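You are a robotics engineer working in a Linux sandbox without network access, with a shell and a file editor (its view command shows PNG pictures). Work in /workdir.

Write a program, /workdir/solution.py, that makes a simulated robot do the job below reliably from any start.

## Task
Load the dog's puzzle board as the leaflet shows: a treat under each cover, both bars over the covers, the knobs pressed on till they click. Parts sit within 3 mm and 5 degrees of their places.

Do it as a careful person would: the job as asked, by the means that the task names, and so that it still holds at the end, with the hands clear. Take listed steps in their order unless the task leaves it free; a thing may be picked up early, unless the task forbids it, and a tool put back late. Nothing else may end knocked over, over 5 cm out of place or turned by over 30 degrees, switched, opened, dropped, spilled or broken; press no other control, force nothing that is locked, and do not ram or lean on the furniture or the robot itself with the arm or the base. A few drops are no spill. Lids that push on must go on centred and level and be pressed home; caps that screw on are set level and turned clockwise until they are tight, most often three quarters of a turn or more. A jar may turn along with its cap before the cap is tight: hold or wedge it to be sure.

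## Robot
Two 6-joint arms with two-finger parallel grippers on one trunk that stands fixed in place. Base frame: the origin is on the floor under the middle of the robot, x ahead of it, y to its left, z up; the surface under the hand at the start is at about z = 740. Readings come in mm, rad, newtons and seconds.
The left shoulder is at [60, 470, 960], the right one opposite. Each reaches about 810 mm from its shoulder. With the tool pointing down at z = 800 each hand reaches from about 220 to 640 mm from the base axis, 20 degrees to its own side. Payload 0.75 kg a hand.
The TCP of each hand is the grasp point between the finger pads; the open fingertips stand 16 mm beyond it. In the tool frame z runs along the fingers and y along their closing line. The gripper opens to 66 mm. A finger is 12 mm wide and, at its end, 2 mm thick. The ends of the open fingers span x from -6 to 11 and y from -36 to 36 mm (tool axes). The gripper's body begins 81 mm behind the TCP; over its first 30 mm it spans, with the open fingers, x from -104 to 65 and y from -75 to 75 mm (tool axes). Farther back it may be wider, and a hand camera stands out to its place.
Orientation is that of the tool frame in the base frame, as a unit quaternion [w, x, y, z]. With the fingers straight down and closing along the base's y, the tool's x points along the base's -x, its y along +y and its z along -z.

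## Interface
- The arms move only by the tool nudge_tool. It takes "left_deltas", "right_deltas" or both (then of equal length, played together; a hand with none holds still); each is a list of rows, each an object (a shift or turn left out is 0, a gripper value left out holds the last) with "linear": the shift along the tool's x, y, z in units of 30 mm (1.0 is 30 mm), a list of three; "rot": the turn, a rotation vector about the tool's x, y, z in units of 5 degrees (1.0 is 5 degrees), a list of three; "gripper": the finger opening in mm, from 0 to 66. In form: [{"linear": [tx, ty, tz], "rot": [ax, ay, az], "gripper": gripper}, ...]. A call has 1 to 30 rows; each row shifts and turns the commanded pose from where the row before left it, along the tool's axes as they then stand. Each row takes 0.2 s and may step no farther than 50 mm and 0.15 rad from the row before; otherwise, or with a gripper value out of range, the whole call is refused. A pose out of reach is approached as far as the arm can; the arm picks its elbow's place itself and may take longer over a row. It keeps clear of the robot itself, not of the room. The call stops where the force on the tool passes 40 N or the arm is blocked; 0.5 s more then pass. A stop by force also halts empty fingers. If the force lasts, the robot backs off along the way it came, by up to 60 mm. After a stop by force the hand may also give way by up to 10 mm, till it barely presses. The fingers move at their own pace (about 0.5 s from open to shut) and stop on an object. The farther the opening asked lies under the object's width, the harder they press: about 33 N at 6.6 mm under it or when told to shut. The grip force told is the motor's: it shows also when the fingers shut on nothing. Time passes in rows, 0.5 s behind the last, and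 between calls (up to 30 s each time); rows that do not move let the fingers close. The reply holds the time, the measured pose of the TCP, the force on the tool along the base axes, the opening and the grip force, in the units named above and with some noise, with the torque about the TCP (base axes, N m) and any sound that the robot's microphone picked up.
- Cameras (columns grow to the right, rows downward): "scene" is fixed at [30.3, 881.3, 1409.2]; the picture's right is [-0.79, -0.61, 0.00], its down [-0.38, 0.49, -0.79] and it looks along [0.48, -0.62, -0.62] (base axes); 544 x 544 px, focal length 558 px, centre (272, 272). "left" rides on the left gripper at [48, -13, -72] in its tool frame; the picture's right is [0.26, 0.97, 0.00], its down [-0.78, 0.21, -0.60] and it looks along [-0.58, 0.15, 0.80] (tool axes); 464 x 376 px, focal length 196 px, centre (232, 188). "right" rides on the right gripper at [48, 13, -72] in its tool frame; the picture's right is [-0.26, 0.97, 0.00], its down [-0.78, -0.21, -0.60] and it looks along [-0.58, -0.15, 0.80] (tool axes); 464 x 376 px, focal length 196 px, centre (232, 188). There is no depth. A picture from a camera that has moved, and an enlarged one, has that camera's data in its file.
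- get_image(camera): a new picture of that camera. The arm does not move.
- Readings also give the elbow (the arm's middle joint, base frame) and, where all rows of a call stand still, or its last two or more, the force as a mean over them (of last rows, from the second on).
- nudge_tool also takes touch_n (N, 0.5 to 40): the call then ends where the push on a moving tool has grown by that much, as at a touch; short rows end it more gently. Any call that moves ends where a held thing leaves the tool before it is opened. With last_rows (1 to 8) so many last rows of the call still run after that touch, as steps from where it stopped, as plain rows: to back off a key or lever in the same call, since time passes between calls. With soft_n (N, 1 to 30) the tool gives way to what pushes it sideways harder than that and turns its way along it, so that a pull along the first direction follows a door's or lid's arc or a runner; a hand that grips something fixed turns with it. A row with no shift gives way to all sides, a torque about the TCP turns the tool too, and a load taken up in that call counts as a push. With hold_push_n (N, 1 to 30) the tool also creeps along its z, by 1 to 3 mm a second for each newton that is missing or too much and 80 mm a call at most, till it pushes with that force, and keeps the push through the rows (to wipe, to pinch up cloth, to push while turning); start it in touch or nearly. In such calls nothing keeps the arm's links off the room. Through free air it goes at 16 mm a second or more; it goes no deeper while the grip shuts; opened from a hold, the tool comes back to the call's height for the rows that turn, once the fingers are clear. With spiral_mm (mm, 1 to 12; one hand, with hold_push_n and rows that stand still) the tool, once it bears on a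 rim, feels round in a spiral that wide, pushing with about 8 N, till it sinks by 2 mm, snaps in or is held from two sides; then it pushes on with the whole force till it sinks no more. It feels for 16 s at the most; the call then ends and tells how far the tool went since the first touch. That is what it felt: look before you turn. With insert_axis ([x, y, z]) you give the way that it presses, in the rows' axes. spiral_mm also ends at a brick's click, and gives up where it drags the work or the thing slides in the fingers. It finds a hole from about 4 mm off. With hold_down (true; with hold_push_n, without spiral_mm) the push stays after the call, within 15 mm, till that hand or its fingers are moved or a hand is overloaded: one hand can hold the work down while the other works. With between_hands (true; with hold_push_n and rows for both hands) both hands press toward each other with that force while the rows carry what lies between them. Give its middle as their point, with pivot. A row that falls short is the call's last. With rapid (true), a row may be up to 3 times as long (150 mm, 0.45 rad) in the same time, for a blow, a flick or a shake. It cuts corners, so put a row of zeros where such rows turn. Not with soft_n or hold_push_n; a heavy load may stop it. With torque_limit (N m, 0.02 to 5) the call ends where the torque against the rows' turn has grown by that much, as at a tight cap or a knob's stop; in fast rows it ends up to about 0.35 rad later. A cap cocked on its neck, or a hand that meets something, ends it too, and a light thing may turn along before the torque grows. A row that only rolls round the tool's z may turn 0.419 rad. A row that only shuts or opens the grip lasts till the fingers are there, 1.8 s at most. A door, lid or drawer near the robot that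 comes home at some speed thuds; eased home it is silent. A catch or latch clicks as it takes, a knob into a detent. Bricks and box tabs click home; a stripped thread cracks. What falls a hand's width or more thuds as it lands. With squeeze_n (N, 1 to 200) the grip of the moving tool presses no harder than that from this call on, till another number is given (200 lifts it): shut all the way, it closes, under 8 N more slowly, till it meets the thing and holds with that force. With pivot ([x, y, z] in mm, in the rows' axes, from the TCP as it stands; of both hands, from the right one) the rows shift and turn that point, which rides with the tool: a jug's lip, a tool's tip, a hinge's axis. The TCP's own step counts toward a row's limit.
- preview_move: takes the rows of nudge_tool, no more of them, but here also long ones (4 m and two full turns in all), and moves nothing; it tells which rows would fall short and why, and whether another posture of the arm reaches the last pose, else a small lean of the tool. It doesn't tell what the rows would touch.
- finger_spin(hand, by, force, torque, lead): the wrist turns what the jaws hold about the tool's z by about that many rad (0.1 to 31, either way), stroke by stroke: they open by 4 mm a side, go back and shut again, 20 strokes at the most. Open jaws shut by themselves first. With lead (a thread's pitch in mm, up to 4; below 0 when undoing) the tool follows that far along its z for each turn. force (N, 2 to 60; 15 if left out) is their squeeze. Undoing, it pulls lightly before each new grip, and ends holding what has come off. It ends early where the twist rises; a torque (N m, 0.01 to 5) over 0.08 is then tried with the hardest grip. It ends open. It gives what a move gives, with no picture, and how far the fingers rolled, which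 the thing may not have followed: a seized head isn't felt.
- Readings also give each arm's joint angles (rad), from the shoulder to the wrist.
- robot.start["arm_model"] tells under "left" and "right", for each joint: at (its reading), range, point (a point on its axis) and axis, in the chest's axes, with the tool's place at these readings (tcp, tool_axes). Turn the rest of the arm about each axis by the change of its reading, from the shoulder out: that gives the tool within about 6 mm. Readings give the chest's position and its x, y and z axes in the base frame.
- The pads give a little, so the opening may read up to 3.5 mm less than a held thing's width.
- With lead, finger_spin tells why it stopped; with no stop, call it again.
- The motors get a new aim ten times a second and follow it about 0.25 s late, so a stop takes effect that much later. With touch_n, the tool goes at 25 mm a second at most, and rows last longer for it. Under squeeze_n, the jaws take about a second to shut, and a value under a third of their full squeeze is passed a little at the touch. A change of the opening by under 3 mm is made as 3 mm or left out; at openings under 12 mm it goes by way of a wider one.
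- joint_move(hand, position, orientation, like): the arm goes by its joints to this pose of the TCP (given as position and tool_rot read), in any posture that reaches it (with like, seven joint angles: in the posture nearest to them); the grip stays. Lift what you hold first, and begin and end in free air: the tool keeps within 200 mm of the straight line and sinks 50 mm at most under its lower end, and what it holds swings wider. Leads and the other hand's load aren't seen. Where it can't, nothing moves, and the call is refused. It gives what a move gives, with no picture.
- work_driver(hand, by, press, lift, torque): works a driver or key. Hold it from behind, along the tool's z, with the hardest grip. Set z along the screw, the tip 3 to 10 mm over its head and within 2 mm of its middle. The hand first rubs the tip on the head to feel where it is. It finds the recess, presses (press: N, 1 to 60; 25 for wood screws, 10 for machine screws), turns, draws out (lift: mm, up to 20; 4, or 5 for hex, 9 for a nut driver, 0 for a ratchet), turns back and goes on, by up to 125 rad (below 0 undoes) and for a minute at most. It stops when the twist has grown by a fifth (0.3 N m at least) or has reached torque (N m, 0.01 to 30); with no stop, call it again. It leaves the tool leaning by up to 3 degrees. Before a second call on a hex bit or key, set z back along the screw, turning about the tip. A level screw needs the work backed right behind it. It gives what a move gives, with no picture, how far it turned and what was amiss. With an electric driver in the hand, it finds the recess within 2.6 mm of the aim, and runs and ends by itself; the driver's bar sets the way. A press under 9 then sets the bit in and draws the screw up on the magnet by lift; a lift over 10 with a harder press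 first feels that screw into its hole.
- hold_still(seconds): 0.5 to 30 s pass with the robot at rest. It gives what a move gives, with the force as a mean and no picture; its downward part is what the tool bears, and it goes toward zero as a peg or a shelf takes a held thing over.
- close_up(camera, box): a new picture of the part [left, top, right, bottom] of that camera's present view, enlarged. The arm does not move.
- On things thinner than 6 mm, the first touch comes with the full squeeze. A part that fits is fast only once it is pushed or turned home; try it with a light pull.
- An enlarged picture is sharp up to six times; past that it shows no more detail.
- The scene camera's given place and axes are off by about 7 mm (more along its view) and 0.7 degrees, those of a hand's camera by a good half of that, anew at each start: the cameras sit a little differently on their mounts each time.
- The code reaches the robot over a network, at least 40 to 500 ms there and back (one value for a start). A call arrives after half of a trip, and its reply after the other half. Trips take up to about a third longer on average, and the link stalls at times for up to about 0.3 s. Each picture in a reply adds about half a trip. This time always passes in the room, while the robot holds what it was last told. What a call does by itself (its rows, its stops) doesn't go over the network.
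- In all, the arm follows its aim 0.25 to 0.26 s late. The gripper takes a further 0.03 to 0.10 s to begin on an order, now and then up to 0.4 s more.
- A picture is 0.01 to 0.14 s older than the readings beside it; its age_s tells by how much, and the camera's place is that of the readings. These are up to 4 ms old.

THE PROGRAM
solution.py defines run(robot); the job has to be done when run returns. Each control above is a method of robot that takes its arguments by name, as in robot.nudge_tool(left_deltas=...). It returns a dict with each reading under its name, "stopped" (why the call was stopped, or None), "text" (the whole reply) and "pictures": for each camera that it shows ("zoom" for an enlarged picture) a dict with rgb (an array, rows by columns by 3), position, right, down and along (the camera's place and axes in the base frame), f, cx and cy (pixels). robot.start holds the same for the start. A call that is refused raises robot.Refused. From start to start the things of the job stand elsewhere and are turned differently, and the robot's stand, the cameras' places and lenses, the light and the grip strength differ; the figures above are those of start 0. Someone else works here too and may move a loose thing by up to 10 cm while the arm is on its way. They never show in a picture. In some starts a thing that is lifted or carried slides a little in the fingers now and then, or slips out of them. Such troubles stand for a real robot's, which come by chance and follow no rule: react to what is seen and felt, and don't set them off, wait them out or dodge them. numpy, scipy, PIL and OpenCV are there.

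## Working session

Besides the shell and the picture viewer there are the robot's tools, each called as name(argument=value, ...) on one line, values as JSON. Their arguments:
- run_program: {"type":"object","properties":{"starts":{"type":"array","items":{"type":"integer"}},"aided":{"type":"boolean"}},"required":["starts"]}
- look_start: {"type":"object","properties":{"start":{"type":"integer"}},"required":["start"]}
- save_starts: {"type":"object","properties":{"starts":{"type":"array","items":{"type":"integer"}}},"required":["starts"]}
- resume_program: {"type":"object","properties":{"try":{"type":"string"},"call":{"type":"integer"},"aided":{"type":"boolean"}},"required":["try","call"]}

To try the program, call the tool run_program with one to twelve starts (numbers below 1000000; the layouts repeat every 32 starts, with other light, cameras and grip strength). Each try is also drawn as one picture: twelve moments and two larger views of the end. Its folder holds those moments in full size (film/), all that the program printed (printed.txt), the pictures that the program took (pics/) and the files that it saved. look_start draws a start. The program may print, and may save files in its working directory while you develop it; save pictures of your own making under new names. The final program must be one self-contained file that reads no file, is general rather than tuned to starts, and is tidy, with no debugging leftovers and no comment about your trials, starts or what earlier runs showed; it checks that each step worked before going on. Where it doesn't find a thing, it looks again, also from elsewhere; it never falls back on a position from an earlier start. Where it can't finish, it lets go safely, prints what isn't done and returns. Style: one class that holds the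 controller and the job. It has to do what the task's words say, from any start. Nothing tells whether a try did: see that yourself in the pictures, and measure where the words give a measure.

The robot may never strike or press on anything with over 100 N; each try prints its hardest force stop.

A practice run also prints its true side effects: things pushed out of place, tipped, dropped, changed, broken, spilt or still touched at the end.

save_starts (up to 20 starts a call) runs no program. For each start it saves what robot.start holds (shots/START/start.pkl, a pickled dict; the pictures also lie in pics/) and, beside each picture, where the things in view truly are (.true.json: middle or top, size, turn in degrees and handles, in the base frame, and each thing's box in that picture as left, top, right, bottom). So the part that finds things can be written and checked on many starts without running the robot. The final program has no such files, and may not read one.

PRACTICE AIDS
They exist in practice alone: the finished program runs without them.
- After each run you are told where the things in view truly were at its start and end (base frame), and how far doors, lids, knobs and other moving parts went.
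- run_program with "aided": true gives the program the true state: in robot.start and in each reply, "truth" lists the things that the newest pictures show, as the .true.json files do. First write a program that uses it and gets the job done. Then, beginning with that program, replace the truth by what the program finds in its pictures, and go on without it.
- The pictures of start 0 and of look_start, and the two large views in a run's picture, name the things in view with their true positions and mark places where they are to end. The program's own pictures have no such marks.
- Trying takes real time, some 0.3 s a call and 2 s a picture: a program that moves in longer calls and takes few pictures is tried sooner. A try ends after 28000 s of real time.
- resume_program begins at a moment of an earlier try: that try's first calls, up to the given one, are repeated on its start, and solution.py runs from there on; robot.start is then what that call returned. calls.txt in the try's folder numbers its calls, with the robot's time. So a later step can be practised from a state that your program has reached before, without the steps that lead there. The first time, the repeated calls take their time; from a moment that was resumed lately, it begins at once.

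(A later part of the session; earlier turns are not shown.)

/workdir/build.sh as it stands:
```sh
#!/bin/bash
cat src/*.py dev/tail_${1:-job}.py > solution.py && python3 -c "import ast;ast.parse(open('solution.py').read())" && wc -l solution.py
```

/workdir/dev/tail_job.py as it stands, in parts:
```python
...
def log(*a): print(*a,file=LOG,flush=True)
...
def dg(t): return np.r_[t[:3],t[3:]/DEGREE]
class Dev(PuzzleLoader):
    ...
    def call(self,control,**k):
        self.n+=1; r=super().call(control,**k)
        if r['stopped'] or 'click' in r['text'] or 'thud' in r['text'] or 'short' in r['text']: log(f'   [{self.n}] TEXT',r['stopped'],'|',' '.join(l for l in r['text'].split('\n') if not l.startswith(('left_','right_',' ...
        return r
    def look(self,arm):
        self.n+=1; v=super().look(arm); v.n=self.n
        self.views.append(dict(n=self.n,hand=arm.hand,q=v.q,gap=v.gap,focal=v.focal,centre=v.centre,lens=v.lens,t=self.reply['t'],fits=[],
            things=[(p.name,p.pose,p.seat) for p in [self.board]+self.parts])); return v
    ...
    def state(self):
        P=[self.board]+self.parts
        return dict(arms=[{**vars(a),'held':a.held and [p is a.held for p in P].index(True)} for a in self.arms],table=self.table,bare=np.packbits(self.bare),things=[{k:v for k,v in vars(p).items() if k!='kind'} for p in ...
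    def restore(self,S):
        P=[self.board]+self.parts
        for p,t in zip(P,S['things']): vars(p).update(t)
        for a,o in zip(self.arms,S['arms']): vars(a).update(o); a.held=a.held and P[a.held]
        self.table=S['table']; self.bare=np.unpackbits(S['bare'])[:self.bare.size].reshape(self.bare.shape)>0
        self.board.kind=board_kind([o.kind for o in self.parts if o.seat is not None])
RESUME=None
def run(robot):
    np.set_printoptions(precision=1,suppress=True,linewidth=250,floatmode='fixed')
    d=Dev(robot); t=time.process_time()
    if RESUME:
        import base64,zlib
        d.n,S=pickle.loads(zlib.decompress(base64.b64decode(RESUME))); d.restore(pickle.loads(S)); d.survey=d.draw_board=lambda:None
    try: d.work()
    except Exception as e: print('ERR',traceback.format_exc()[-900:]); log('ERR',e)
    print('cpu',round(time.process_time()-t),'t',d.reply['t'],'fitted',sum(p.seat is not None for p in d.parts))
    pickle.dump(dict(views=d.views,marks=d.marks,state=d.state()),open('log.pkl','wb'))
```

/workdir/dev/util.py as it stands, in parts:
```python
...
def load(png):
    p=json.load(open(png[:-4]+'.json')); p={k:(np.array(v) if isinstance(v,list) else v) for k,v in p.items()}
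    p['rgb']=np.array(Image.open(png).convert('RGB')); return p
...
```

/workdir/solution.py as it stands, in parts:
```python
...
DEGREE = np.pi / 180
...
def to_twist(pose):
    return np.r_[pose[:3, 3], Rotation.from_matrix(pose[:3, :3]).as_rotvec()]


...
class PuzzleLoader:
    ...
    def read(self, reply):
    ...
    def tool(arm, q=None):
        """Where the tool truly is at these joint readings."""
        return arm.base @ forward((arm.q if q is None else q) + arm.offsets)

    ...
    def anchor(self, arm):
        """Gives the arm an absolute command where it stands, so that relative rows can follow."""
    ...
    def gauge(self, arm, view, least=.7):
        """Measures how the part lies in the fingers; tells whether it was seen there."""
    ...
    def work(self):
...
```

View /workdir/start0/pics/000_scene.png

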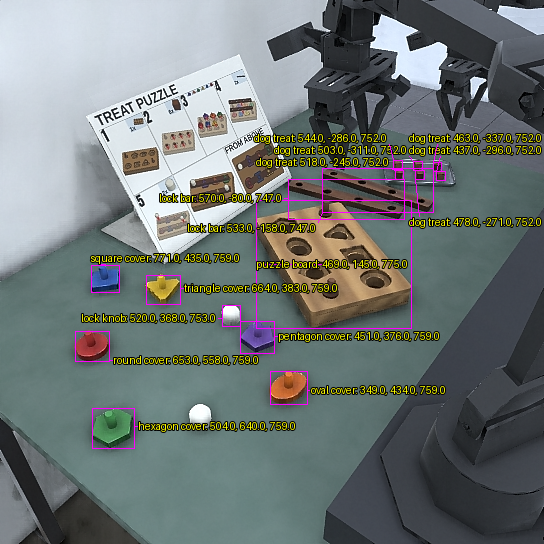

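```bash
cd /workdir && ls pics tmp runs/016_start3 && cat runs/016_start3/log.txt | grep -n "FIT" && sed -n '/FIT knob/,$p' runs/016_start3/log.txt | cut -c1-260 | head -90
```

```text
pics:

runs/016_start3:
calls.txt
film
film.png
log.pkl
log.txt
pics
printed.txt
solution.py

tmp:
a.png
a.txt
b.png
b.txt
c2.py
groups.pkl
m0.png
m1.png
m2.png
m3.png
pnp.pkl
126:[132] FIT treat right [ 46.0 -46.0   8.0] lean 0
160:[162] FIT treat right [106.0  46.0   8.0] lean 0
191:[189] FIT treat right [-30.0 -46.0   8.0] lean 11
221:[215] FIT treat right [30.0 46.0  8.0] lean 10
229:[219] FIT treat right [30.0 46.0  8.0] lean 10
237:[223] FIT treat right [30.0 46.0  8.0] lean 10
245:[227] FIT treat right [30.0 46.0  8.0] lean 10
281:[259] FIT treat right [-106.0  -46.0    8.0] lean 25
310:[283] FIT treat right [-46.0  46.0   8.0] lean 20
344:[312] FIT square cover left [-30.0 -46.0  30.0] lean 1
374:[337] FIT triangle cover left [ 46.0 -46.0  30.0] lean 1
403:[361] FIT oval cover left [30.0 46.0 30.0] lean 3
438:[391] FIT round cover left [-106.0  -46.0   30.0] lean 4
443:[393] FIT round cover left [-106.0  -46.0   30.0] lean 4
474:[419] FIT pentagon cover left [-46.0  46.0  30.0] lean 6
503:[442] FIT pentagon cover left [-46.0  46.0  30.0] lean 2
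515:[451] FIT pentagon cover left [-46.0  46.0  30.0] lean 4
552:[483] FIT hexagon cover left [106.0  46.0  30.0] lean 15
583:[509] FIT bar right [  5.0 -46.0  44.0] lean 1
613:[534] FIT bar right [-5.0 46.0 44.0] lean 11
651:[567] FIT knob left [116.0 -46.0  58.0] lean 21
693:[605] FIT knob left [-116.0   46.0   58.0] lean 30
[567] FIT knob left [116.0 -46.0  58.0] lean 21
      [568] glide left miss [1.4 0.5 5.5] q [-1.2  0.7  1.3  0.0  0.9  0.1] dq [  2.2 -13.5   7.7   0.8  -5.8   0.8] way [-1.0 -1.0  1.0 -1.0 -1.0  1.0]
   [569] refit knob True score 0.98 share 0.84 n1 moved [-0.3 -0.0  0.0 -0.2  0.4 -0.0] z 105.0
   [569] refit board True score 0.96 share 0.38 n1 moved [ 1.0 -0.1  0.5  0.6 -0.0 -0.1] z -0.1
      [570] glide left miss [-1.1 -0.4  2.8] q [-1.2  0.7  1.3  0.1  0.8  0.0] dq [-0.4 -7.5  5.4 -6.4 -4.2  8.9] way [-1.0  1.0  1.0  1.0 -1.0 -1.0]
   [571] refit knob True score 0.98 share 0.84 n1 moved [-0.1 -0.1  0.0 -0.3  0.1 -0.1] z 82.7
   [571] refit board True score 0.94 share 0.30 n1 moved [-0.1  0.1  0.0 -0.0  0.0 -0.0] z -0.0
      [572] trim [-0.5 -0.3 -8.3 -0.3 -0.3 -0.3] -> [ 0.1 -1.5  1.6 -0.8 -0.5  0.1] dq [  0.4  15.8   4.4  -2.1 -11.0   8.5] daim [  0.0  15.4   0.0  -9.4 -10.5  14.4] F [-1.0  2.0  1.0]
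      [573] trim [ 0.1 -1.5  0.0 -0.8 -0.5  0.1] -> [ 0.9 -0.9  0.2 -0.6 -0.7  0.0] dq [-0.3  0.9 -0.5 -5.1 -1.2  0.0] daim [ 0.0  0.0  0.0 -2.4 -7.1 -8.6] F [-1.0  3.0  0.0]
      [574] trim [ 0.9 -0.9  0.0 -0.6 -0.7  0.0] -> [-0.7  1.0 -0.5 -0.2 -0.3  0.0] dq [  0.1   1.0  -1.0   5.0 -10.4  -2.0] daim [ 0.0  0.0  0.0  9.6 -5.7 -1.7] F [-0.0 -0.0  1.0]
      [575] trim [-0.7  1.0  0.0 -0.2 -0.3  0.0] -> [ 0.5  0.8  0.4 -0.2 -0.5  0.0] dq [-0.5 -0.3  1.4 -5.1  0.7  2.0] daim [ 0.0  0.0  0.0 -7.8 14.0  0.7] F [-0.0 -2.0  1.0]
      [576] trim [ 0.5  0.8 -7.1 -0.2 -0.5  0.0] -> [ 0.1 -0.7 -2.6 -0.7 -0.5  0.0] dq [ 0.4  7.4  0.4  5.1  0.2 -2.0] daim [  0.0  12.8   0.0  11.2 -14.7  -3.0] F [0.0 1.0 2.0]
      [577] trim [ 0.0  0.0 -9.7  0.0  0.0 -0.0] -> [-0.5  0.5  1.1 -0.2  0.1  0.0] dq [ -0.6  20.7   0.3   4.9 -18.7  -3.0] daim [  0.0  18.2   0.0   0.3 -13.1  -0.4] F [-1.0  2.0  1.0]
      [579] trim [ 0.0  0.0 -4.0  0.0  0.0 -0.0] -> [-0.1 -0.1 -2.6 -0.1  0.1  0.1] dq [-0.1  2.7 -0.2  1.2 -1.5  1.0] daim [ 0.0  7.5  0.0  0.2 -5.8 -0.2] F [-2.0  4.0  4.0]
      [580] trim [ 0.0  0.0 -4.0 -0.0  0.0  0.0] -> [-0.5  1.1 -3.8  0.2  0.1 -0.0] dq [ 0.2  2.1 -2.5  0.0 -3.4  0.0] daim [ 0.0  7.5  0.0  0.2 -5.8 -0.2] F [-2.0  5.0  7.0]
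      [581] trim [ 0.0  0.0 -4.0  0.0  0.0  0.0] -> [-0.1  0.5 -3.7 -0.0 -0.1 -0.1] dq [-0.1  2.4 -3.9 -0.0  2.2 -2.0] daim [ 0.0  7.5  0.0  0.2 -5.8 -0.2] F [-6.0 14.0 12.0]
      [582] trim [ 0.0  0.0 -4.0  0.0  0.0  0.0] -> [-0.1  0.2 -3.3  0.0  0.0  0.1] dq [-0.0  1.7 -0.5 -0.0 -1.6  2.0] daim [ 0.0  7.5  0.0  0.2 -5.8 -0.2] F [-6.0 14.0 17.0]
      [583] trim [ 0.0  0.0 -4.0 -0.0 -0.0  0.0] -> [-0.4  0.7 -1.9  0.1  0.1  0.1] dq [-0.3  4.6 -0.2  1.9 -7.3  0.0] daim [ 0.0  7.5  0.0  0.2 -5.9 -0.3] F [-6.0 14.0 19.0]
      [584] trim [ 0.0  0.0 -4.0  0.0 -0.0  0.0] -> [-0.0  0.3 -3.9  0.1 -0.2 -0.0] dq [ 1.2  0.4 -0.0 -5.0 -1.9  3.0] daim [ 0.0  7.5  0.0  0.2 -6.0 -0.3] F [-6.0 18.0 22.0]
      [585] trim [ 0.0  0.0 -4.0  0.0 -0.0 -0.0] -> [-0.3  1.3 -2.3  0.3  0.1  0.2] dq [ 0.3  4.1 -0.2 -1.9 -9.2  4.0] daim [ 0.0  7.5  0.0  0.2 -6.0 -0.2] F [-6.0 14.0 21.0]
      [586] trim [ 0.0  0.0 -4.0  0.0  0.0  0.0] -> [-0.2  0.4 -3.8  0.1  0.0 -0.1] dq [ 0.2  0.5  0.3  0.0 -2.9 -2.0] daim [ 0.0  7.5  0.0  0.2 -6.0 -0.2] F [-7.0 18.0 28.0]
      [587] trim [ 0.0  0.0 -4.0 -0.0 -0.0 -0.0] -> [-0.5  0.6 -3.9  0.3  0.1 -0.1] dq [ 0.5 -0.2  1.9  0.1 -6.3 -2.0] daim [ 0.0  7.5  0.0  0.2 -6.0 -0.2] F [-9.0 22.0 32.0]
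      [588] trim [ 0.0  0.0 -4.0  0.0 -0.0 -0.0] -> [ 0.4 -0.3 -4.2 -0.1 -0.0  0.1] dq [-0.5 -0.4 -0.4 -0.1  2.9  2.0] daim [ 0.0  7.5  0.0  0.2 -6.1 -0.2] F [-2.0  2.0  5.0]
      [590] grip 44 -> 44.2 0.2 moved [ 4.8 -3.7 21.7]
      [591] glide left miss [ -1.7   1.7 -37.4] q [-1.2  0.6  1.2  0.1  0.9  0.1] dq [ -1.2  55.5  18.5   1.0 -29.1  -1.6] way [ 0.0 -1.0 -1.0  0.0  1.0  0.0]
   [592] refit board True score 0.97 share 0.33 n1 moved [-1.3 -1.5  0.4 -0.0 -0.1 -0.7] z 0.4
   [592] refit knob True score 1.00 share 1.16 n1 moved [-0.6  0.1 -0.7  1.2 -1.2 -0.1] z 58.4
   RESULT knob [-0.6  0.1 -0.7  1.2 -1.2 -0.1]
[592] APPROACH knob left at [745.1 376.0 739.3] 5 lean 30 gap 52 t 1075.4
      [594] glide left miss [ -0.2   0.5 -19.4] q [-0.1  1.0  0.7 -0.0  0.9  0.2] dq [-11.5  34.6  -9.5  53.5 -10.4 -13.3] way [ 1.0  1.0  1.0 -1.0 -1.0  1.0]
      [595] grip 52 -> 52.1 0.1 moved [-1.2 -0.5  0.5]
   [596] refit knob True score 1.00 share 1.51 n1 moved [ 2.1 -1.1 -2.2 -0.0 -0.2  1.0] z -3.3
      [597] glide left miss [ -5.0   7.0 -29.7] q [-0.1  1.1  0.6 -0.0  0.8  0.1] dq [ -1.1  34.5  19.8  47.3 -23.2 -13.4] way [-1.0  1.0 -1.0  1.0 -1.0 -1.0]
   [598] refit knob True score 1.00 share 1.46 n1 moved [ 0.5 -0.1 -0.9  0.0 -0.0 -1.5] z -4.2
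      [599] trim [ -5.2   7.4 -32.8   2.5   1.4  -1.4] -> [ 1.4  2.3  0.1  0.6 -0.6 -0.1] dq [  2.5  42.9  10.9  15.0 -14.1  26.5] daim [ 9.0 47.1  0.0 23.9 -4.0 37.4] F [-5.0  0.0  2.0]
      [600] trim [ 1.4  2.3 -9.0  0.6 -0.6 -0.1] -> [-1.2 -0.7 -1.8 -0.7  0.1  0.4] dq [  0.0  18.0  -9.1  21.0 -18.1   6.0] daim [  0.0  16.0   0.0  14.9 -21.6   0.2] F [1.0 0.0 1.0]
      [601] trim [-1.2 -0.7 -9.9 -0.7  0.1  0.4] -> [ 1.3 -0.0 -0.7  0.0 -0.2 -0.4] dq [ -0.0   2.1  26.5  -7.0 -25.9 -13.0] daim [  0.0  15.6   0.0 -11.8  -9.6 -13.8] F [ 2.0 -1.0  2.0]
      [602] trim [  1.3  -0.0 -10.6   0.0  -0.2  -0.4] -> [ 2.3  0.3  4.0 -0.2 -0.5  0.1] dq [ -0.2  28.1  -8.7  -2.0 -13.7  11.0] daim [  0.0  19.4   0.0   0.0 -27.6  16.5] F [-4.0  1.0  2.0]
   arrived [ 3.9 -0.7  2.4 -0.1  0.5  0.2]
      [603] grip 0 -> 29.0 31.4 moved [ 0.4 -0.6 -0.3]
      [604] glide left miss [ -4.9   5.1 -29.1] q [-0.1  1.1  0.6 -0.0  0.9  0.2] dq [ -3.4  27.3  33.1  43.9 -33.2  -0.4] way [ 1.0 -1.0 -1.0  1.0  1.0 -1.0]
   [605] refit knob False score 0.36 share 0.30 n2 moved [-0.4 -1.3  0.3  0.4  0.9  0.0] z 76.0
[605] FIT knob left [-116.0   46.0   58.0] lean 30
      [606] glide left miss [ -3.6   5.7 -26.7] q [-1.1  0.3  1.9  0.7  1.0 -1.8] dq [ -2.7  57.0  18.1  13.0 -14.9 -12.7] way [-1.0 -1.0  1.0  1.0 -1.0 -1.0]
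   [607] refit knob True score 1.00 share 0.84 n1 moved [ 0.6 -0.9 -0.6  1.8  1.0  0.2] z 136.1
   [607] refit board True score 1.00 share 0.22 n1 moved [-0.5 -0.2 -0.0  0.1  0.1 -0.1] z 0.4
      [608] glide left miss [ -2.3   6.6 -27.4] q [-1.1  0.3  1.9  0.7  0.9 -1.9] dq [  1.5  61.0  16.7  20.2 -22.3 -18.8] way [-1.0  1.0  1.0  1.0 -1.0 -1.0]
   [609] refit knob True score 0.96 share 0.81 n1 moved [ 0.1  0.0 -0.0  0.4 -0.0 -0.0] z 112.5
   [609] refit board True score 1.00 share 0.24 n1 moved [ 0.1 -0.7 -0.1  0.0  0.1  0.0] z 0.3
      [610] trim [-3.7  6.2 -9.6  2.5  0.8 -0.4] -> [ 0.8 -0.4  1.0 -0.3 -0.5  0.1] dq [ -2.4  24.4   1.8 -11.9  18.8  26.8] daim [  0.0  21.6   0.0 -21.4  26.9  37.5] F [-1.0  1.0  1.0]
      [611] trim [ 0.8 -0.4 -9.3 -0.3 -0.5  0.1] -> [-0.3  1.0 -0.6 -0.3 -0.3  0.2] dq [ -0.6  22.8   1.9  16.9 -19.1 -23.0] daim [  0.0  24.7   0.0  18.0 -21.5 -27.2] F [1.0 0.0 2.0]
      [612] trim [-0.3  1.0 -9.6 -0.3 -0.3  0.2] -> [ 0.6  0.5  0.9  0.0 -0.1 -0.0] dq [ -1.4  19.3  14.5  20.0 -27.7 -38.0] daim [ -0.7  16.3  16.4  22.3 -27.6 -37.6] F [ 0.0 -1.0  1.0]
      [613] trim [ 0.6  0.5 -8.7  0.0 -0.1 -0.0] -> [ 1.0 -0.9 -1.3 -0.5 -0.3  0.2] dq [  0.4  16.5   5.1  10.0 -11.1  -9.0] daim [  0.0  23.6   0.0  13.4 -10.0 -16.0] F [ 0.0 -1.0  2.0]
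      [614] trim [ 1.0 -0.9 -1.3 -0.5 -0.3  0.2] -> [ 1.2 -1.7  0.9 -0.0 -0.6 -0.6] dq [ 4.1  2.8  1.4 -7.1 -5.4 -9.0] daim [  9.8   0.0   0.0  -8.8 -10.1  -2.0] F [-0.0  2.0  2.0]
      [615] trim [ 1.2 -1.7  0.0 -0.0 -0.6 -0.6] -> [-0.8  0.4  0.2  0.1 -0.5  0.6] dq [  2.5   0.8   0.0   9.2 -13.4  13.0] daim [ 0.0  0.0  0.0 14.3 -7.7  9.0] F [-0.0 -0.0  1.0]
      [616] trim [-0.8  0.4 -7.5  0.1 -0.5  0.6] -> [-0.3 -0.0 -0.5 -0.2 -0.2  0.0] dq [ -4.4  20.3   0.2  15.8  -3.5 -32.0] daim [-10.9  21.7   0.0  15.9  -2.3 -41.6] F [0.0 1.0 2.0]
      [617] trim [ 0.0  0.0 -8.0 -0.0 -0.0  0.0] -> [-0.8  0.3 -0.7 -0.0  0.3  0.0] dq [ -0.6  19.6   1.5  19.0 -13.9 -24.0] daim [  0.0  20.8   0.0  10.0 -12.0 -15.4] F [2.0 1.0 3.0]
      [619] trim [ 0.0  0.0 -4.0  0.0 -0.0 -0.0] -> [ 0.2  0.4 -0.6 -0.1 -0.0  0.0] dq [-1.2  9.9 -1.8  4.4 -3.3 -6.6] daim [ 0.0 10.5  0.0  5.5 -6.2 -8.3] F [2.0 1.0 3.0]
      [620] trim [ 0.0  0.0 -4.0  0.0 -0.0  0.0] -> [-0.6  0.3 -3.5 -0.0  0.4 -0.0] dq [ -1.9   3.1  -0.3   9.4   0.5 -11.0] daim [ 0.0 10.5  0.0  5.7 -6.3 -8.5] F [-1.0  2.0 11.0]
      [621] trim [ 0.0  0.0 -4.0 -0.0 -0.0  0.0] -> [-0.4  0.1 -3.4  0.1  0.3 -0.2] dq [ -1.0   2.7   0.1   6.7  -0.1 -12.0] daim [ 0.0 10.5  0.0  5.8 -6.3 -8.7] F [-5.0  4.0 17.0]
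      [622] trim [ 0.0  0.0 -4.0  0.0  0.0  0.0] -> [-0.1 -0.6 -3.1 -0.1  0.1 -0.1] dq [-0.2  2.6  1.0  3.7  0.2 -5.0] daim [ 0.0 10.5  0.0  5.9 -6.3 -8.8] F [-9.0  9.0 23.0]
      [623] trim [ 0.0  0.0 -4.0  0.0  0.0  0.0] -> [-0.0  0.0 -3.9 -0.0  0.0  0.1] dq [ 0.1 -0.2  0.9  1.3 -1.4  1.0] daim [ 0.0 10.5  0.0  5.9 -6.3 -8.9] F [-8.0 10.0 27.0]
      [624] trim [ 0.0  0.0 -4.0 -0.0 -0.0 -0.0] -> [-0.2  0.0 -3.7  0.0  0.2  0.1] dq [-0.8  0.8  1.4  5.5 -1.5 -5.0] daim [ 0.0 10.5  0.0  6.0 -6.3 -8.9] F [-14.0  13.0  36.0]
      [625] trim [ 0.0  0.0 -4.0  0.0  0.0 -0.0] -> [ 0.3 -0.1 -4.2 -0.1  0.1  0.0] dq [-2.0  0.1  0.2  1.9  3.1 -2.0] daim [ 0.0 10.5  0.0  6.0 -6.3 -9.0] F [-4.0  2.0  6.0]
      [626] trim [ 0.0  0.0 -4.0  0.0 -0.0  0.0] -> [-0.2  0.0 -4.0 -0.0  0.2  0.1] dq [-1.6  0.3  1.8  6.9 -0.4 -7.0] daim [ 0.0 10.5  0.0  6.0 -6.3 -9.0] F [-7.0  5.0 12.0]
      [627] trim [ 0.0  0.0 -4.0  0.0  0.0  0.0] -> [-0.4  0.1 -4.0  0.1  0.2  0.0] dq [-0.4  0.3  0.7  4.7 -0.9 -5.0] daim [ 0.0 10.5  0.0  6.1 -6.3 -9.1] F [-11.0   9.0  25.0]
      [628] trim [ 0.0  0.0 -4.0 -0.0  0.0  0.0] -> [-0.1 -0.0 -3.9 -0.1  0.0  0.1] dq [-0.2  0.4  0.2  1.9 -0.1  0.0] daim [ 0.0 10.5  0.0  6.1 -6.3 -9.2] F [-13.0  10.0  29.0]
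      [630] grip 44 -> 44.4 0.1 moved [ 3.7 -2.1 13.4]
      [631] glide left miss [ -2.1   3.4 -51.4] q [-1.1  0.1  1.9  0.8  1.0 -1.8] dq [  8.0  98.3  41.1   6.8 -59.7 -33.5] way [ 1.0 -1.0 -1.0 -1.0  1.0  1.0]
   [632] refit board True score 1.00 share 0.16 n1 moved [-3.4  5.7  0.3  0.0  0.1 -0.7] z 0.6
   [632] refit knob True score 1.00 share 0.89 n1 moved [-2.8  0.1  1.5 -1.3 -0.2  0.2] z 60.0
   RESULT knob [-2.8  0.1  1.5 -1.3 -0.2  0.2]
      [633] glide left miss [  1.6  -1.9 -27.7] q [ 0.3 -0.2  2.1 -0.0  1.3  0.2] dq [-62.9  51.1  43.4  83.6 -68.6 -79.3] way [ 1.0 -1.0  1.0 -1.0  1.0  1.0]
```

```bash
cd /workdir && grep -h "TEXT" runs/01[2-6]*/log.txt | cut -c1-330 | sed 's/^ *\[[0-9]*\] //' | sort | uniq -c | sort -rn | head -30; tail -5 runs/016_start3/calls.txt | cut -c1-400; sed -n 580,592p runs/016_start3/calls.txt | cut -c1-300
```

```text
      4 TEXT None | right hand out of reach, approached as far as the arm can: row 1 (row 1: the arm would meet the robot's body; short by 4.0 mm and 0.017 rad) right joints allow a turn about the tool's z of: [0.0, -2.269]
      4 TEXT None | right hand out of reach, approached as far as the arm can: row 1 (row 1: the arm would meet the robot's body; short by 3.0 mm and 0.0 rad) right joints allow a turn about the tool's z of: [0.0, -2.269]
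      3 TEXT None | right hand out of reach, approached as far as the arm can: row 1 (row 1: the arm would meet the robot's body; short by 3.0 mm and 0.017 rad) right joints allow a turn about the tool's z of: [0.0, -2.269]
      2 TEXT stopped in row 3 (left hand): the force on the tool passed its limit at 40 N (the readings are from after the stop); the commanded pose is now the measured one | left joints allow a turn about the tool's z of: [3.142, -2.793] stops so far: 1, the hardest at 40 N stopped in row 3 (left hand): the force on the tool p
      1 TEXT stopped in row 3 (right hand): the force on the tool passed its limit at 41 N (the readings are from after the stop); the commanded pose is now the measured one | right joints allow a turn about the tool's z of: [3.316, -2.618] stops so far: 1, the hardest at 41 N stopped in row 3 (right hand): the force on the too
      1 TEXT stopped in row 13 (right hand): the held thing left the tool; the commanded pose is now the measured one | right joints allow a turn about the tool's z of: [1.396, -4.538] stopped in row 13 (right hand): the held thing left the tool; the commanded pose is now the measured one
      1 TEXT stopped in row 10 (left hand): the held thing left the tool; the commanded pose is now the measured one | left joints allow a turn about the tool's z of: [3.491, -2.618] stops so far: 1, the hardest at 40 N stopped in row 10 (left hand): the held thing left the tool; the commanded pose is now the measured one
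      1 TEXT None | right hand out of reach, approached as far as the arm can: row 2 (row 2: the arm would meet the robot's body; short by 3.0 mm and 0.0 rad) right joints allow a turn about the tool's z of: [0.0, -2.269]
629 1140.4 s nudge_tool
630 1141.6 s nudge_tool
631 1144.2 s nudge_tool
632 1144.6 s get_image
633 1150.0 s nudge_tool
580 1058.1 s nudge_tool
581 1059.5 s nudge_tool
582 1061.0 s nudge_tool
583 1062.4 s nudge_tool
584 1063.9 s nudge_tool
585 1065.4 s nudge_tool
586 1066.8 s nudge_tool
587 1068.3 s nudge_tool
588 1070.2 s nudge_tool
589 1071.5 s nudge_tool
590 1072.7 s nudge_tool
591 1075.4 s nudge_tool
592 1075.7 s get_image
```

```bash
cd /workdir && for s in 5 7 14 3; do echo == $s; grep -E "SETBACK|RESULT|ERR|DRAG" runs/016_start$s/log.txt | cut -c1-150 | uniq -c | head -50; done
```

```text
== 5
      1 DRAG board [449.5 -28.0 740.9] -75 135.09727260361893 (array([ 44.7, -43.9]), array([-164.2,   44.0,    0.0]))
      1 DRAG board [313.7  -5.9 741.1] -99 48.11968752036483 None
      1 [270] SETBACK the square cover did not go in
      1    RESULT square cover [-0.3 -0.7  1.0 -0.7 -0.1  0.2]
      1    RESULT pentagon cover [ 0.1  0.0  0.4  2.7 -1.0  0.7]
      1 [340] SETBACK the triangle cover did not go in
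      1    RESULT triangle cover [-0.5  0.1  0.6  1.1  0.3  0.0]
      1    RESULT round cover [-0.9 -0.4  0.8  1.8  0.8  2.1]
      1 [407] SETBACK the oval cover did not go in
      1    RESULT oval cover [-0.0  0.0 -0.5  0.2  0.5  0.9]
      1    RESULT hexagon cover [-0.1  0.1 -0.7 -0.2  0.4  0.1]
      1    RESULT bar [ 1.2  0.0 -0.5  0.7  0.1 -0.1]
      1 [496] SETBACK the right arm was stopped: stopped in row 13 (right hand): the held thing left the tool; the commanded pose is now the measured one
      1 [497] SETBACK the bar is not where it was
      1 DRAG bar [206.2 103.0 743.5] -89 0.0 None
      1 [523] SETBACK there is no way to grip the bar
      1 DRAG bar [206.2 103.0 743.5] -89 0.0 None
      1 [523] SETBACK there is no way to grip the bar
      1 DRAG bar [206.2 103.0 743.5] -89 0.0 None
      1 [523] SETBACK there is no way to grip the bar
      1 DRAG bar [206.2 103.0 743.5] -89 0.0 None
      1 [523] SETBACK there is no way to grip the bar
      1 DRAG bar [206.2 103.0 743.5] -89 0.0 None
      1 [523] SETBACK there is no way to grip the bar
      1 DRAG bar [206.2 103.0 743.5] -89 0.0 None
      1 [523] SETBACK there is no way to grip the bar
      1 DRAG bar [206.2 103.0 743.5] -89 0.0 None
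      1 [523] SETBACK there is no way to grip the bar
      1 DRAG bar [206.2 103.0 743.5] -89 0.0 None
      1 [523] SETBACK there is no way to grip the bar
== 7
      1 DRAG board [462.4 -25.6 740.9] 0 136.58611722618593 (array([ 46.4, -45.6]), array([-115.9,   31.1,    0.0]))
      1 DRAG board [382.6   2.4 740.8] -8 67.25088664712376 (array([105.7,  46.3]), array([-43.3,  25.0,   0.0]))
      1 DRAG board [373.7   9.3 740.7] -5 61.03317019867547 None
      1    RESULT round cover [-0.7  0.1 -0.1  0.2  0.8 -0.9]
      1 [317] SETBACK the pentagon cover did not go in
      1    RESULT pentagon cover [ 0.0  0.4 -0.1 -0.9 -2.4  0.0]
      1    RESULT square cover [-0.3  0.1  0.4  0.7 -0.0  1.1]
      1 [387] SETBACK the oval cover did not go in
      1 [397] SETBACK the oval cover did not go in
      1    RESULT oval cover [-0.7 -0.4 -1.0 -0.6 -1.2  0.2]
      1    RESULT hexagon cover [ 0.1  0.1  0.4  1.9 -0.9  0.6]
      1    RESULT triangle cover [-0.7  0.5  0.5 -0.6  0.2 -0.1]
      1    RESULT bar [ 3.3  0.6  0.1 -0.4  0.5 -0.4]
      1 [501] SETBACK the bar does not sit right
      1    RESULT bar [-1.4  0.1 -1.2  0.2 -0.5 -0.5]
      1    RESULT bar [ 2.0  0.0  1.0 -1.2 -1.1  0.3]
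      1 [590] SETBACK the left arm was stopped: stopped in row 3 (left hand): the force on the tool passed its limit at 40 N (the readings are from after the 
      1 [592] SETBACK the board is not to be seen
      1 [594] SETBACK the board is not to be seen
      1 [596] SETBACK the board is not to be seen
      1 [598] SETBACK the board is not to be seen
      1 [600] SETBACK the board is not to be seen
      1 [602] SETBACK the board is not to be seen
      1 [604] SETBACK the board is not to be seen
      1 [606] SETBACK the board is not to be seen
      1 [608] SETBACK the board is not to be seen
      1 [610] SETBACK the board is not to be seen
      1 [611] SETBACK the knob is not where it was
      1 [614] SETBACK the left arm was stopped: stopped in row 10 (left hand): the held thing left the tool; the commanded pose is now the measured one
== 14
      1 DRAG board [487.3  42.0 741.9] 11 167.57084607779487 (array([-30.3, -46.3]), array([-154.5,  -41.4,    0.0]))
      1 DRAG board [422.8  17.7 741.9] 6 99.45161058879927 (array([-104.6,  -44.1]), array([-80.0,   0.0,   0.0]))
      1 DRAG board [356.3   1.7 741.9] 0 50.848503063772874 None
      1    RESULT pentagon cover [-0.6 -0.1  0.8  0.3 -1.7 -0.2]
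      1    RESULT round cover [ 0.6 -0.2 -1.1  0.1  0.6 -1.0]
      1    RESULT hexagon cover [-1.3  0.7  1.0  1.2  1.1  0.3]
      1    RESULT oval cover [ 0.1 -0.4 -0.8 -0.8 -0.4 -0.8]
      1    RESULT triangle cover [-0.2 -0.6  0.4 -0.6 -0.9  0.1]
      1 [410] SETBACK the square cover did not go in
      1    RESULT square cover [-0.4  0.7  0.7  0.9  0.6  0.2]
      1 [451] SETBACK the bar did not go in
      1 [463] SETBACK the bar did not go in
      1 [474] SETBACK the bar did not go in
      1 [487] SETBACK the bar did not go in
      1 [504] SETBACK the bar did not go in
      1 [516] SETBACK the bar did not go in
      1 [532] SETBACK the bar did not go in
      1 [549] SETBACK the bar did not go in
      1    RESULT bar [-2.6 -1.2 -0.3  1.2 -0.3  0.5]
      1    RESULT bar [-1.6 -0.5  0.4 -0.9 -0.6  0.3]
      1 [659] SETBACK the left arm was stopped: stopped in row 3 (left hand): the force on the tool passed its limit at 40 N (the readings are from after the 
      1 [661] SETBACK the board is not to be seen
      1 [663] SETBACK the board is not to be seen
      1 [665] SETBACK the board is not to be seen
      1 [667] SETBACK the board is not to be seen
      1 [669] SETBACK the board is not to be seen
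      1 [671] SETBACK the board is not to be seen
      1 [673] SETBACK the board is not to be seen
      1 [675] SETBACK the board is not to be seen
      1 [677] SETBACK the board is not to be seen
      1 [679] SETBACK the board is not to be seen
      1 [681] SETBACK the board is not to be seen
      1 [683] SETBACK the board is not to be seen
== 3
      1 DRAG board [533.7  55.7 740.3] -90 222.75856637964205 (array([-104.5,  -44.0]), array([-135.2,   36.2,    0.0]))
      1 DRAG board [441.6 106.2 741.3] -72 176.55101768687348 (array([ 48.2, -45.2]), array([-112.6,   65.0,    0.0]))
      1 DRAG board [357.6 139.2 741.1] -89 168.17350558044137 (array([ 48.3, -44.5]), array([-52.0, -30.0,   0.0]))
      1 DRAG board [319.8 114.3 741.0] -91 128.5156701344529 (array([-27.8, -44.5]), array([-20.7, -77.3,   0.0]))
      1 DRAG board [306.6  47.5 741.0] -82 64.19830514083887 None
      1 [219] SETBACK the board is not to be seen
      1 [223] SETBACK the board is not to be seen
      1 [227] SETBACK the board is not to be seen
      1    RESULT square cover [-0.9 -0.5  1.1 -0.6  1.1  0.9]
      1    RESULT triangle cover [-0.6  0.5 -0.0  0.6 -1.1  0.5]
      1    RESULT oval cover [-0.2  0.2 -0.4 -0.8 -0.3  1.7]
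      1 [393] SETBACK the board is not to be seen
      1    RESULT round cover [ 0.8 -0.4  0.4  1.0  1.7  1.0]
      1    RESULT pentagon cover [ 0.1  0.5 -0.6  1.9 -4.6  0.2]
      1 [431] SETBACK the pentagon cover does not sit right
      1 [451] SETBACK the pentagon cover did not go in
      1    RESULT pentagon cover [-0.4 -0.3  1.3 -1.4  2.1 -0.2]
      1    RESULT hexagon cover [-0.5  0.4  1.2  1.6  1.5  0.8]
      1    RESULT bar [ 1.2  1.4 -0.4  0.7  0.1 -0.2]
      1    RESULT bar [ 1.9  0.4  1.0 -0.7 -0.4  0.6]
      1    RESULT knob [-0.6  0.1 -0.7  1.2 -1.2 -0.1]
      1    RESULT knob [-2.8  0.1  1.5 -1.3 -0.2  0.2]
```

```bash
cd /workdir && python3 - <<'E'
s=open('dev/tail_job.py').read()
i=s.index('RESUME=None')
base,tail=s[:i],s[i:]
base=base.replace("""        if r['stopped'] or 'click' in r['text'] or 'thud' in r['text'] or 'short' in r['text']: log(f'   [{self.n}] TEXT',r['stopped'],'|',' '.join(l for l in r['text'].split('\\n') if not l.startswith(('left_','right_','chest','t:')))[:400])
""","""        extra=[l for l in r['text'].split('\\n') if l.strip() and not l.startswith(('left_','right_','chest','t:','stops so far')) and 'joints allow a turn' not in l]
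        keys=[k for k in r if k not in self.robot.start and not k.endswith('mean force') and k not in('stopped','text','pictures')]
        if r['stopped'] or extra: log(f'   [{self.n}] TEXT',r['stopped'],'|',' | '.join(extra)[:600],keys)
""")
open('dev/base.py','w').write(base)
open('dev/tail_job.py','w').write('''def run(robot):
    d=begin(robot); t=time.process_time()
    try: d.work()
    except Exception as e: print('ERR',traceback.format_exc()[-900:]); log('ERR',e)
    print('cpu',round(time.process_time()-t),'t',d.reply['t'],'fitted',sum(p.seat is not None for p in d.parts))
    end(d)
''')
open('dev/base.py','a').write('''
def begin(robot,cls=None):
    np.set_printoptions(precision=1,suppress=True,linewidth=250,floatmode='fixed')
    if RESUME:
        import base64,zlib
        n,S,model=pickle.loads(zlib.decompress(base64.b64decode(RESUME)))
        robot.start.setdefault('arm_model',model)
    d=(cls or Dev)(robot)
    if RESUME: d.n=n; d.restore(pickle.loads(S)); d.survey=d.draw_board=lambda:None
    return d
def end(d): pickle.dump(dict(views=d.views,marks=d.marks,state=d.state()),open('log.pkl','wb'))
''')
open('dev/resume.py','w').write('''import sys,pickle,zlib,base64
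# usage: resume.py RUN n  (the last mark at or before n) | resume.py none
if sys.argv[1]=='none': open('dev/state.py','w').write('\\nRESUME=None\\n'); sys.exit()
L=pickle.load(open(f'runs/{sys.argv[1]}/log.pkl','rb'))
n,S=[m for m in L['marks'] if m[0]<=int(sys.argv[2])][-1]
model=pickle.load(open('shots/0/start.pkl','rb'))['arm_model']
open('dev/state.py','w').write('\\nRESUME=%r\\n'%base64.b64encode(zlib.compress(pickle.dumps((n,S,model)))).decode()); print('resume at call',n)
''')
open('build.sh','w').write('''#!/bin/bash
cat src/*.py dev/state.py dev/base.py dev/tail_${1:-job}.py > solution.py && python3 -c "import ast;ast.parse(open('solution.py').read())" && wc -l solution.py
''')
E
cat > dev/tail_knob.py <<'E'
class X(Dev):
    def press(self,arm,goal):
        down=-self.tool(arm)[2,:3]
        for push in (10,18,26):
            b=self.tool(arm)
            r=self.call('nudge_tool',hold_push_n=push,insert_axis=down.tolist(),**({'spiral_mm':3} if push==10 else {}),**{arm.hand+'_deltas':[{}]*10})
            log('PUSH',push,self.tool(arm)[:3,3]-b[:3,3],to_twist(self.tool(arm)@inv(b))[3:]/DEGREE,arm.force,r.get(arm.hand+'_mean force'),'t',r['t']); log(r['text'])
            v=self.look(arm); h=arm.hold; self.gauge(arm,v); log('hold',dg(to_twist(inv(h)@arm.hold)),'off',dg(to_twist(inv(goal)@self.tool(arm))))
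        self.anchor(arm)
def run(robot):
    d=begin(robot,X)
    try: d.work()
    except Exception as e: print('ERR',traceback.format_exc()[-900:]); log('ERR',e)
    end(d)
E
python3 dev/resume.py 016_start3 567 && ./build.sh knob
```

```text
resume at call 567
1338 solution.py
```

resume_program(try="016_start3", call=567)

```text
start 3: the program ran to its end; ended at 1194 s after 81 calls; force stops 0; side effects: none; picture: runs/019_start3/film.png
truly, at the start (base frame, mm): puzzle board middle [540.0, 58.0, 775.0], turned -90.0 degrees; dog treat middle [482.0, -292.0, 752.0], turned -96.0 degrees; dog treat middle [472.0, -339.0, 752.0], turned -115.0 degrees; dog treat middle [529.0, -303.0, 752.0], turned -99.0 degrees; dog treat middle [519.0, -350.0, 752.0], turned -88.0 degrees; dog treat middle [576.0, -314.0, 752.0], turned -108.0 degrees; dog treat middle [565.0, -360.0, 752.0], turned -93.0 degrees; round cover middle [593.0, 299.0, 759.0], turned -101.0 degrees; square cover middle [447.0, 362.0, 759.0], turned -115.0 degrees; triangle cover middle [543.0, 429.0, 759.0], turned 20.0 degrees; hexagon cover middle [653.0, 452.0, 759.0], turned -150.0 degrees; oval cover middle [490.0, 562.0, 759.0], turned 169.0 degrees; pentagon cover middle [341.0, 467.0, 759.0], turned 153.0 degrees; lock bar middle [503.0, -139.0, 747.0], turned 175.0 degrees; lock bar middle [555.0, -200.0, 747.0], turned 180.0 degrees; lock knob middle [752.0, 377.0, 753.0], turned 79.0 degrees
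truly, at the end (base frame, mm): puzzle board middle [309.0, 49.0, 775.0], turned -82.0 degrees; round cover middle [250.0, 148.0, 789.0], turned -178.0 degrees; square cover middle [260.0, 73.0, 789.0], turned -171.0 degrees; triangle cover middle [276.0, -1.0, 789.0], turned -82.0 degrees; hexagon cover middle [370.0, -50.0, 789.0], turned 158.0 degrees; oval cover middle [359.0, 25.0, 789.0], turned 98.0 degrees; pentagon cover middle [351.0, 98.0, 789.0], turned -154.0 degrees; lock bar middle [266.0, 39.0, 790.0], turned -83.0 degrees; lock bar middle [354.0, 60.0, 790.0], turned 98.0 degrees; lock knob middle [339.0, 170.0, 811.0], turned 159.0 degrees; lock knob middle [279.0, -72.0, 811.0], turned -112.0 degrees; treat tray middle [524.0, -326.0, 746.0], turned -103.0 degrees
the fingers were held up at the knob
```

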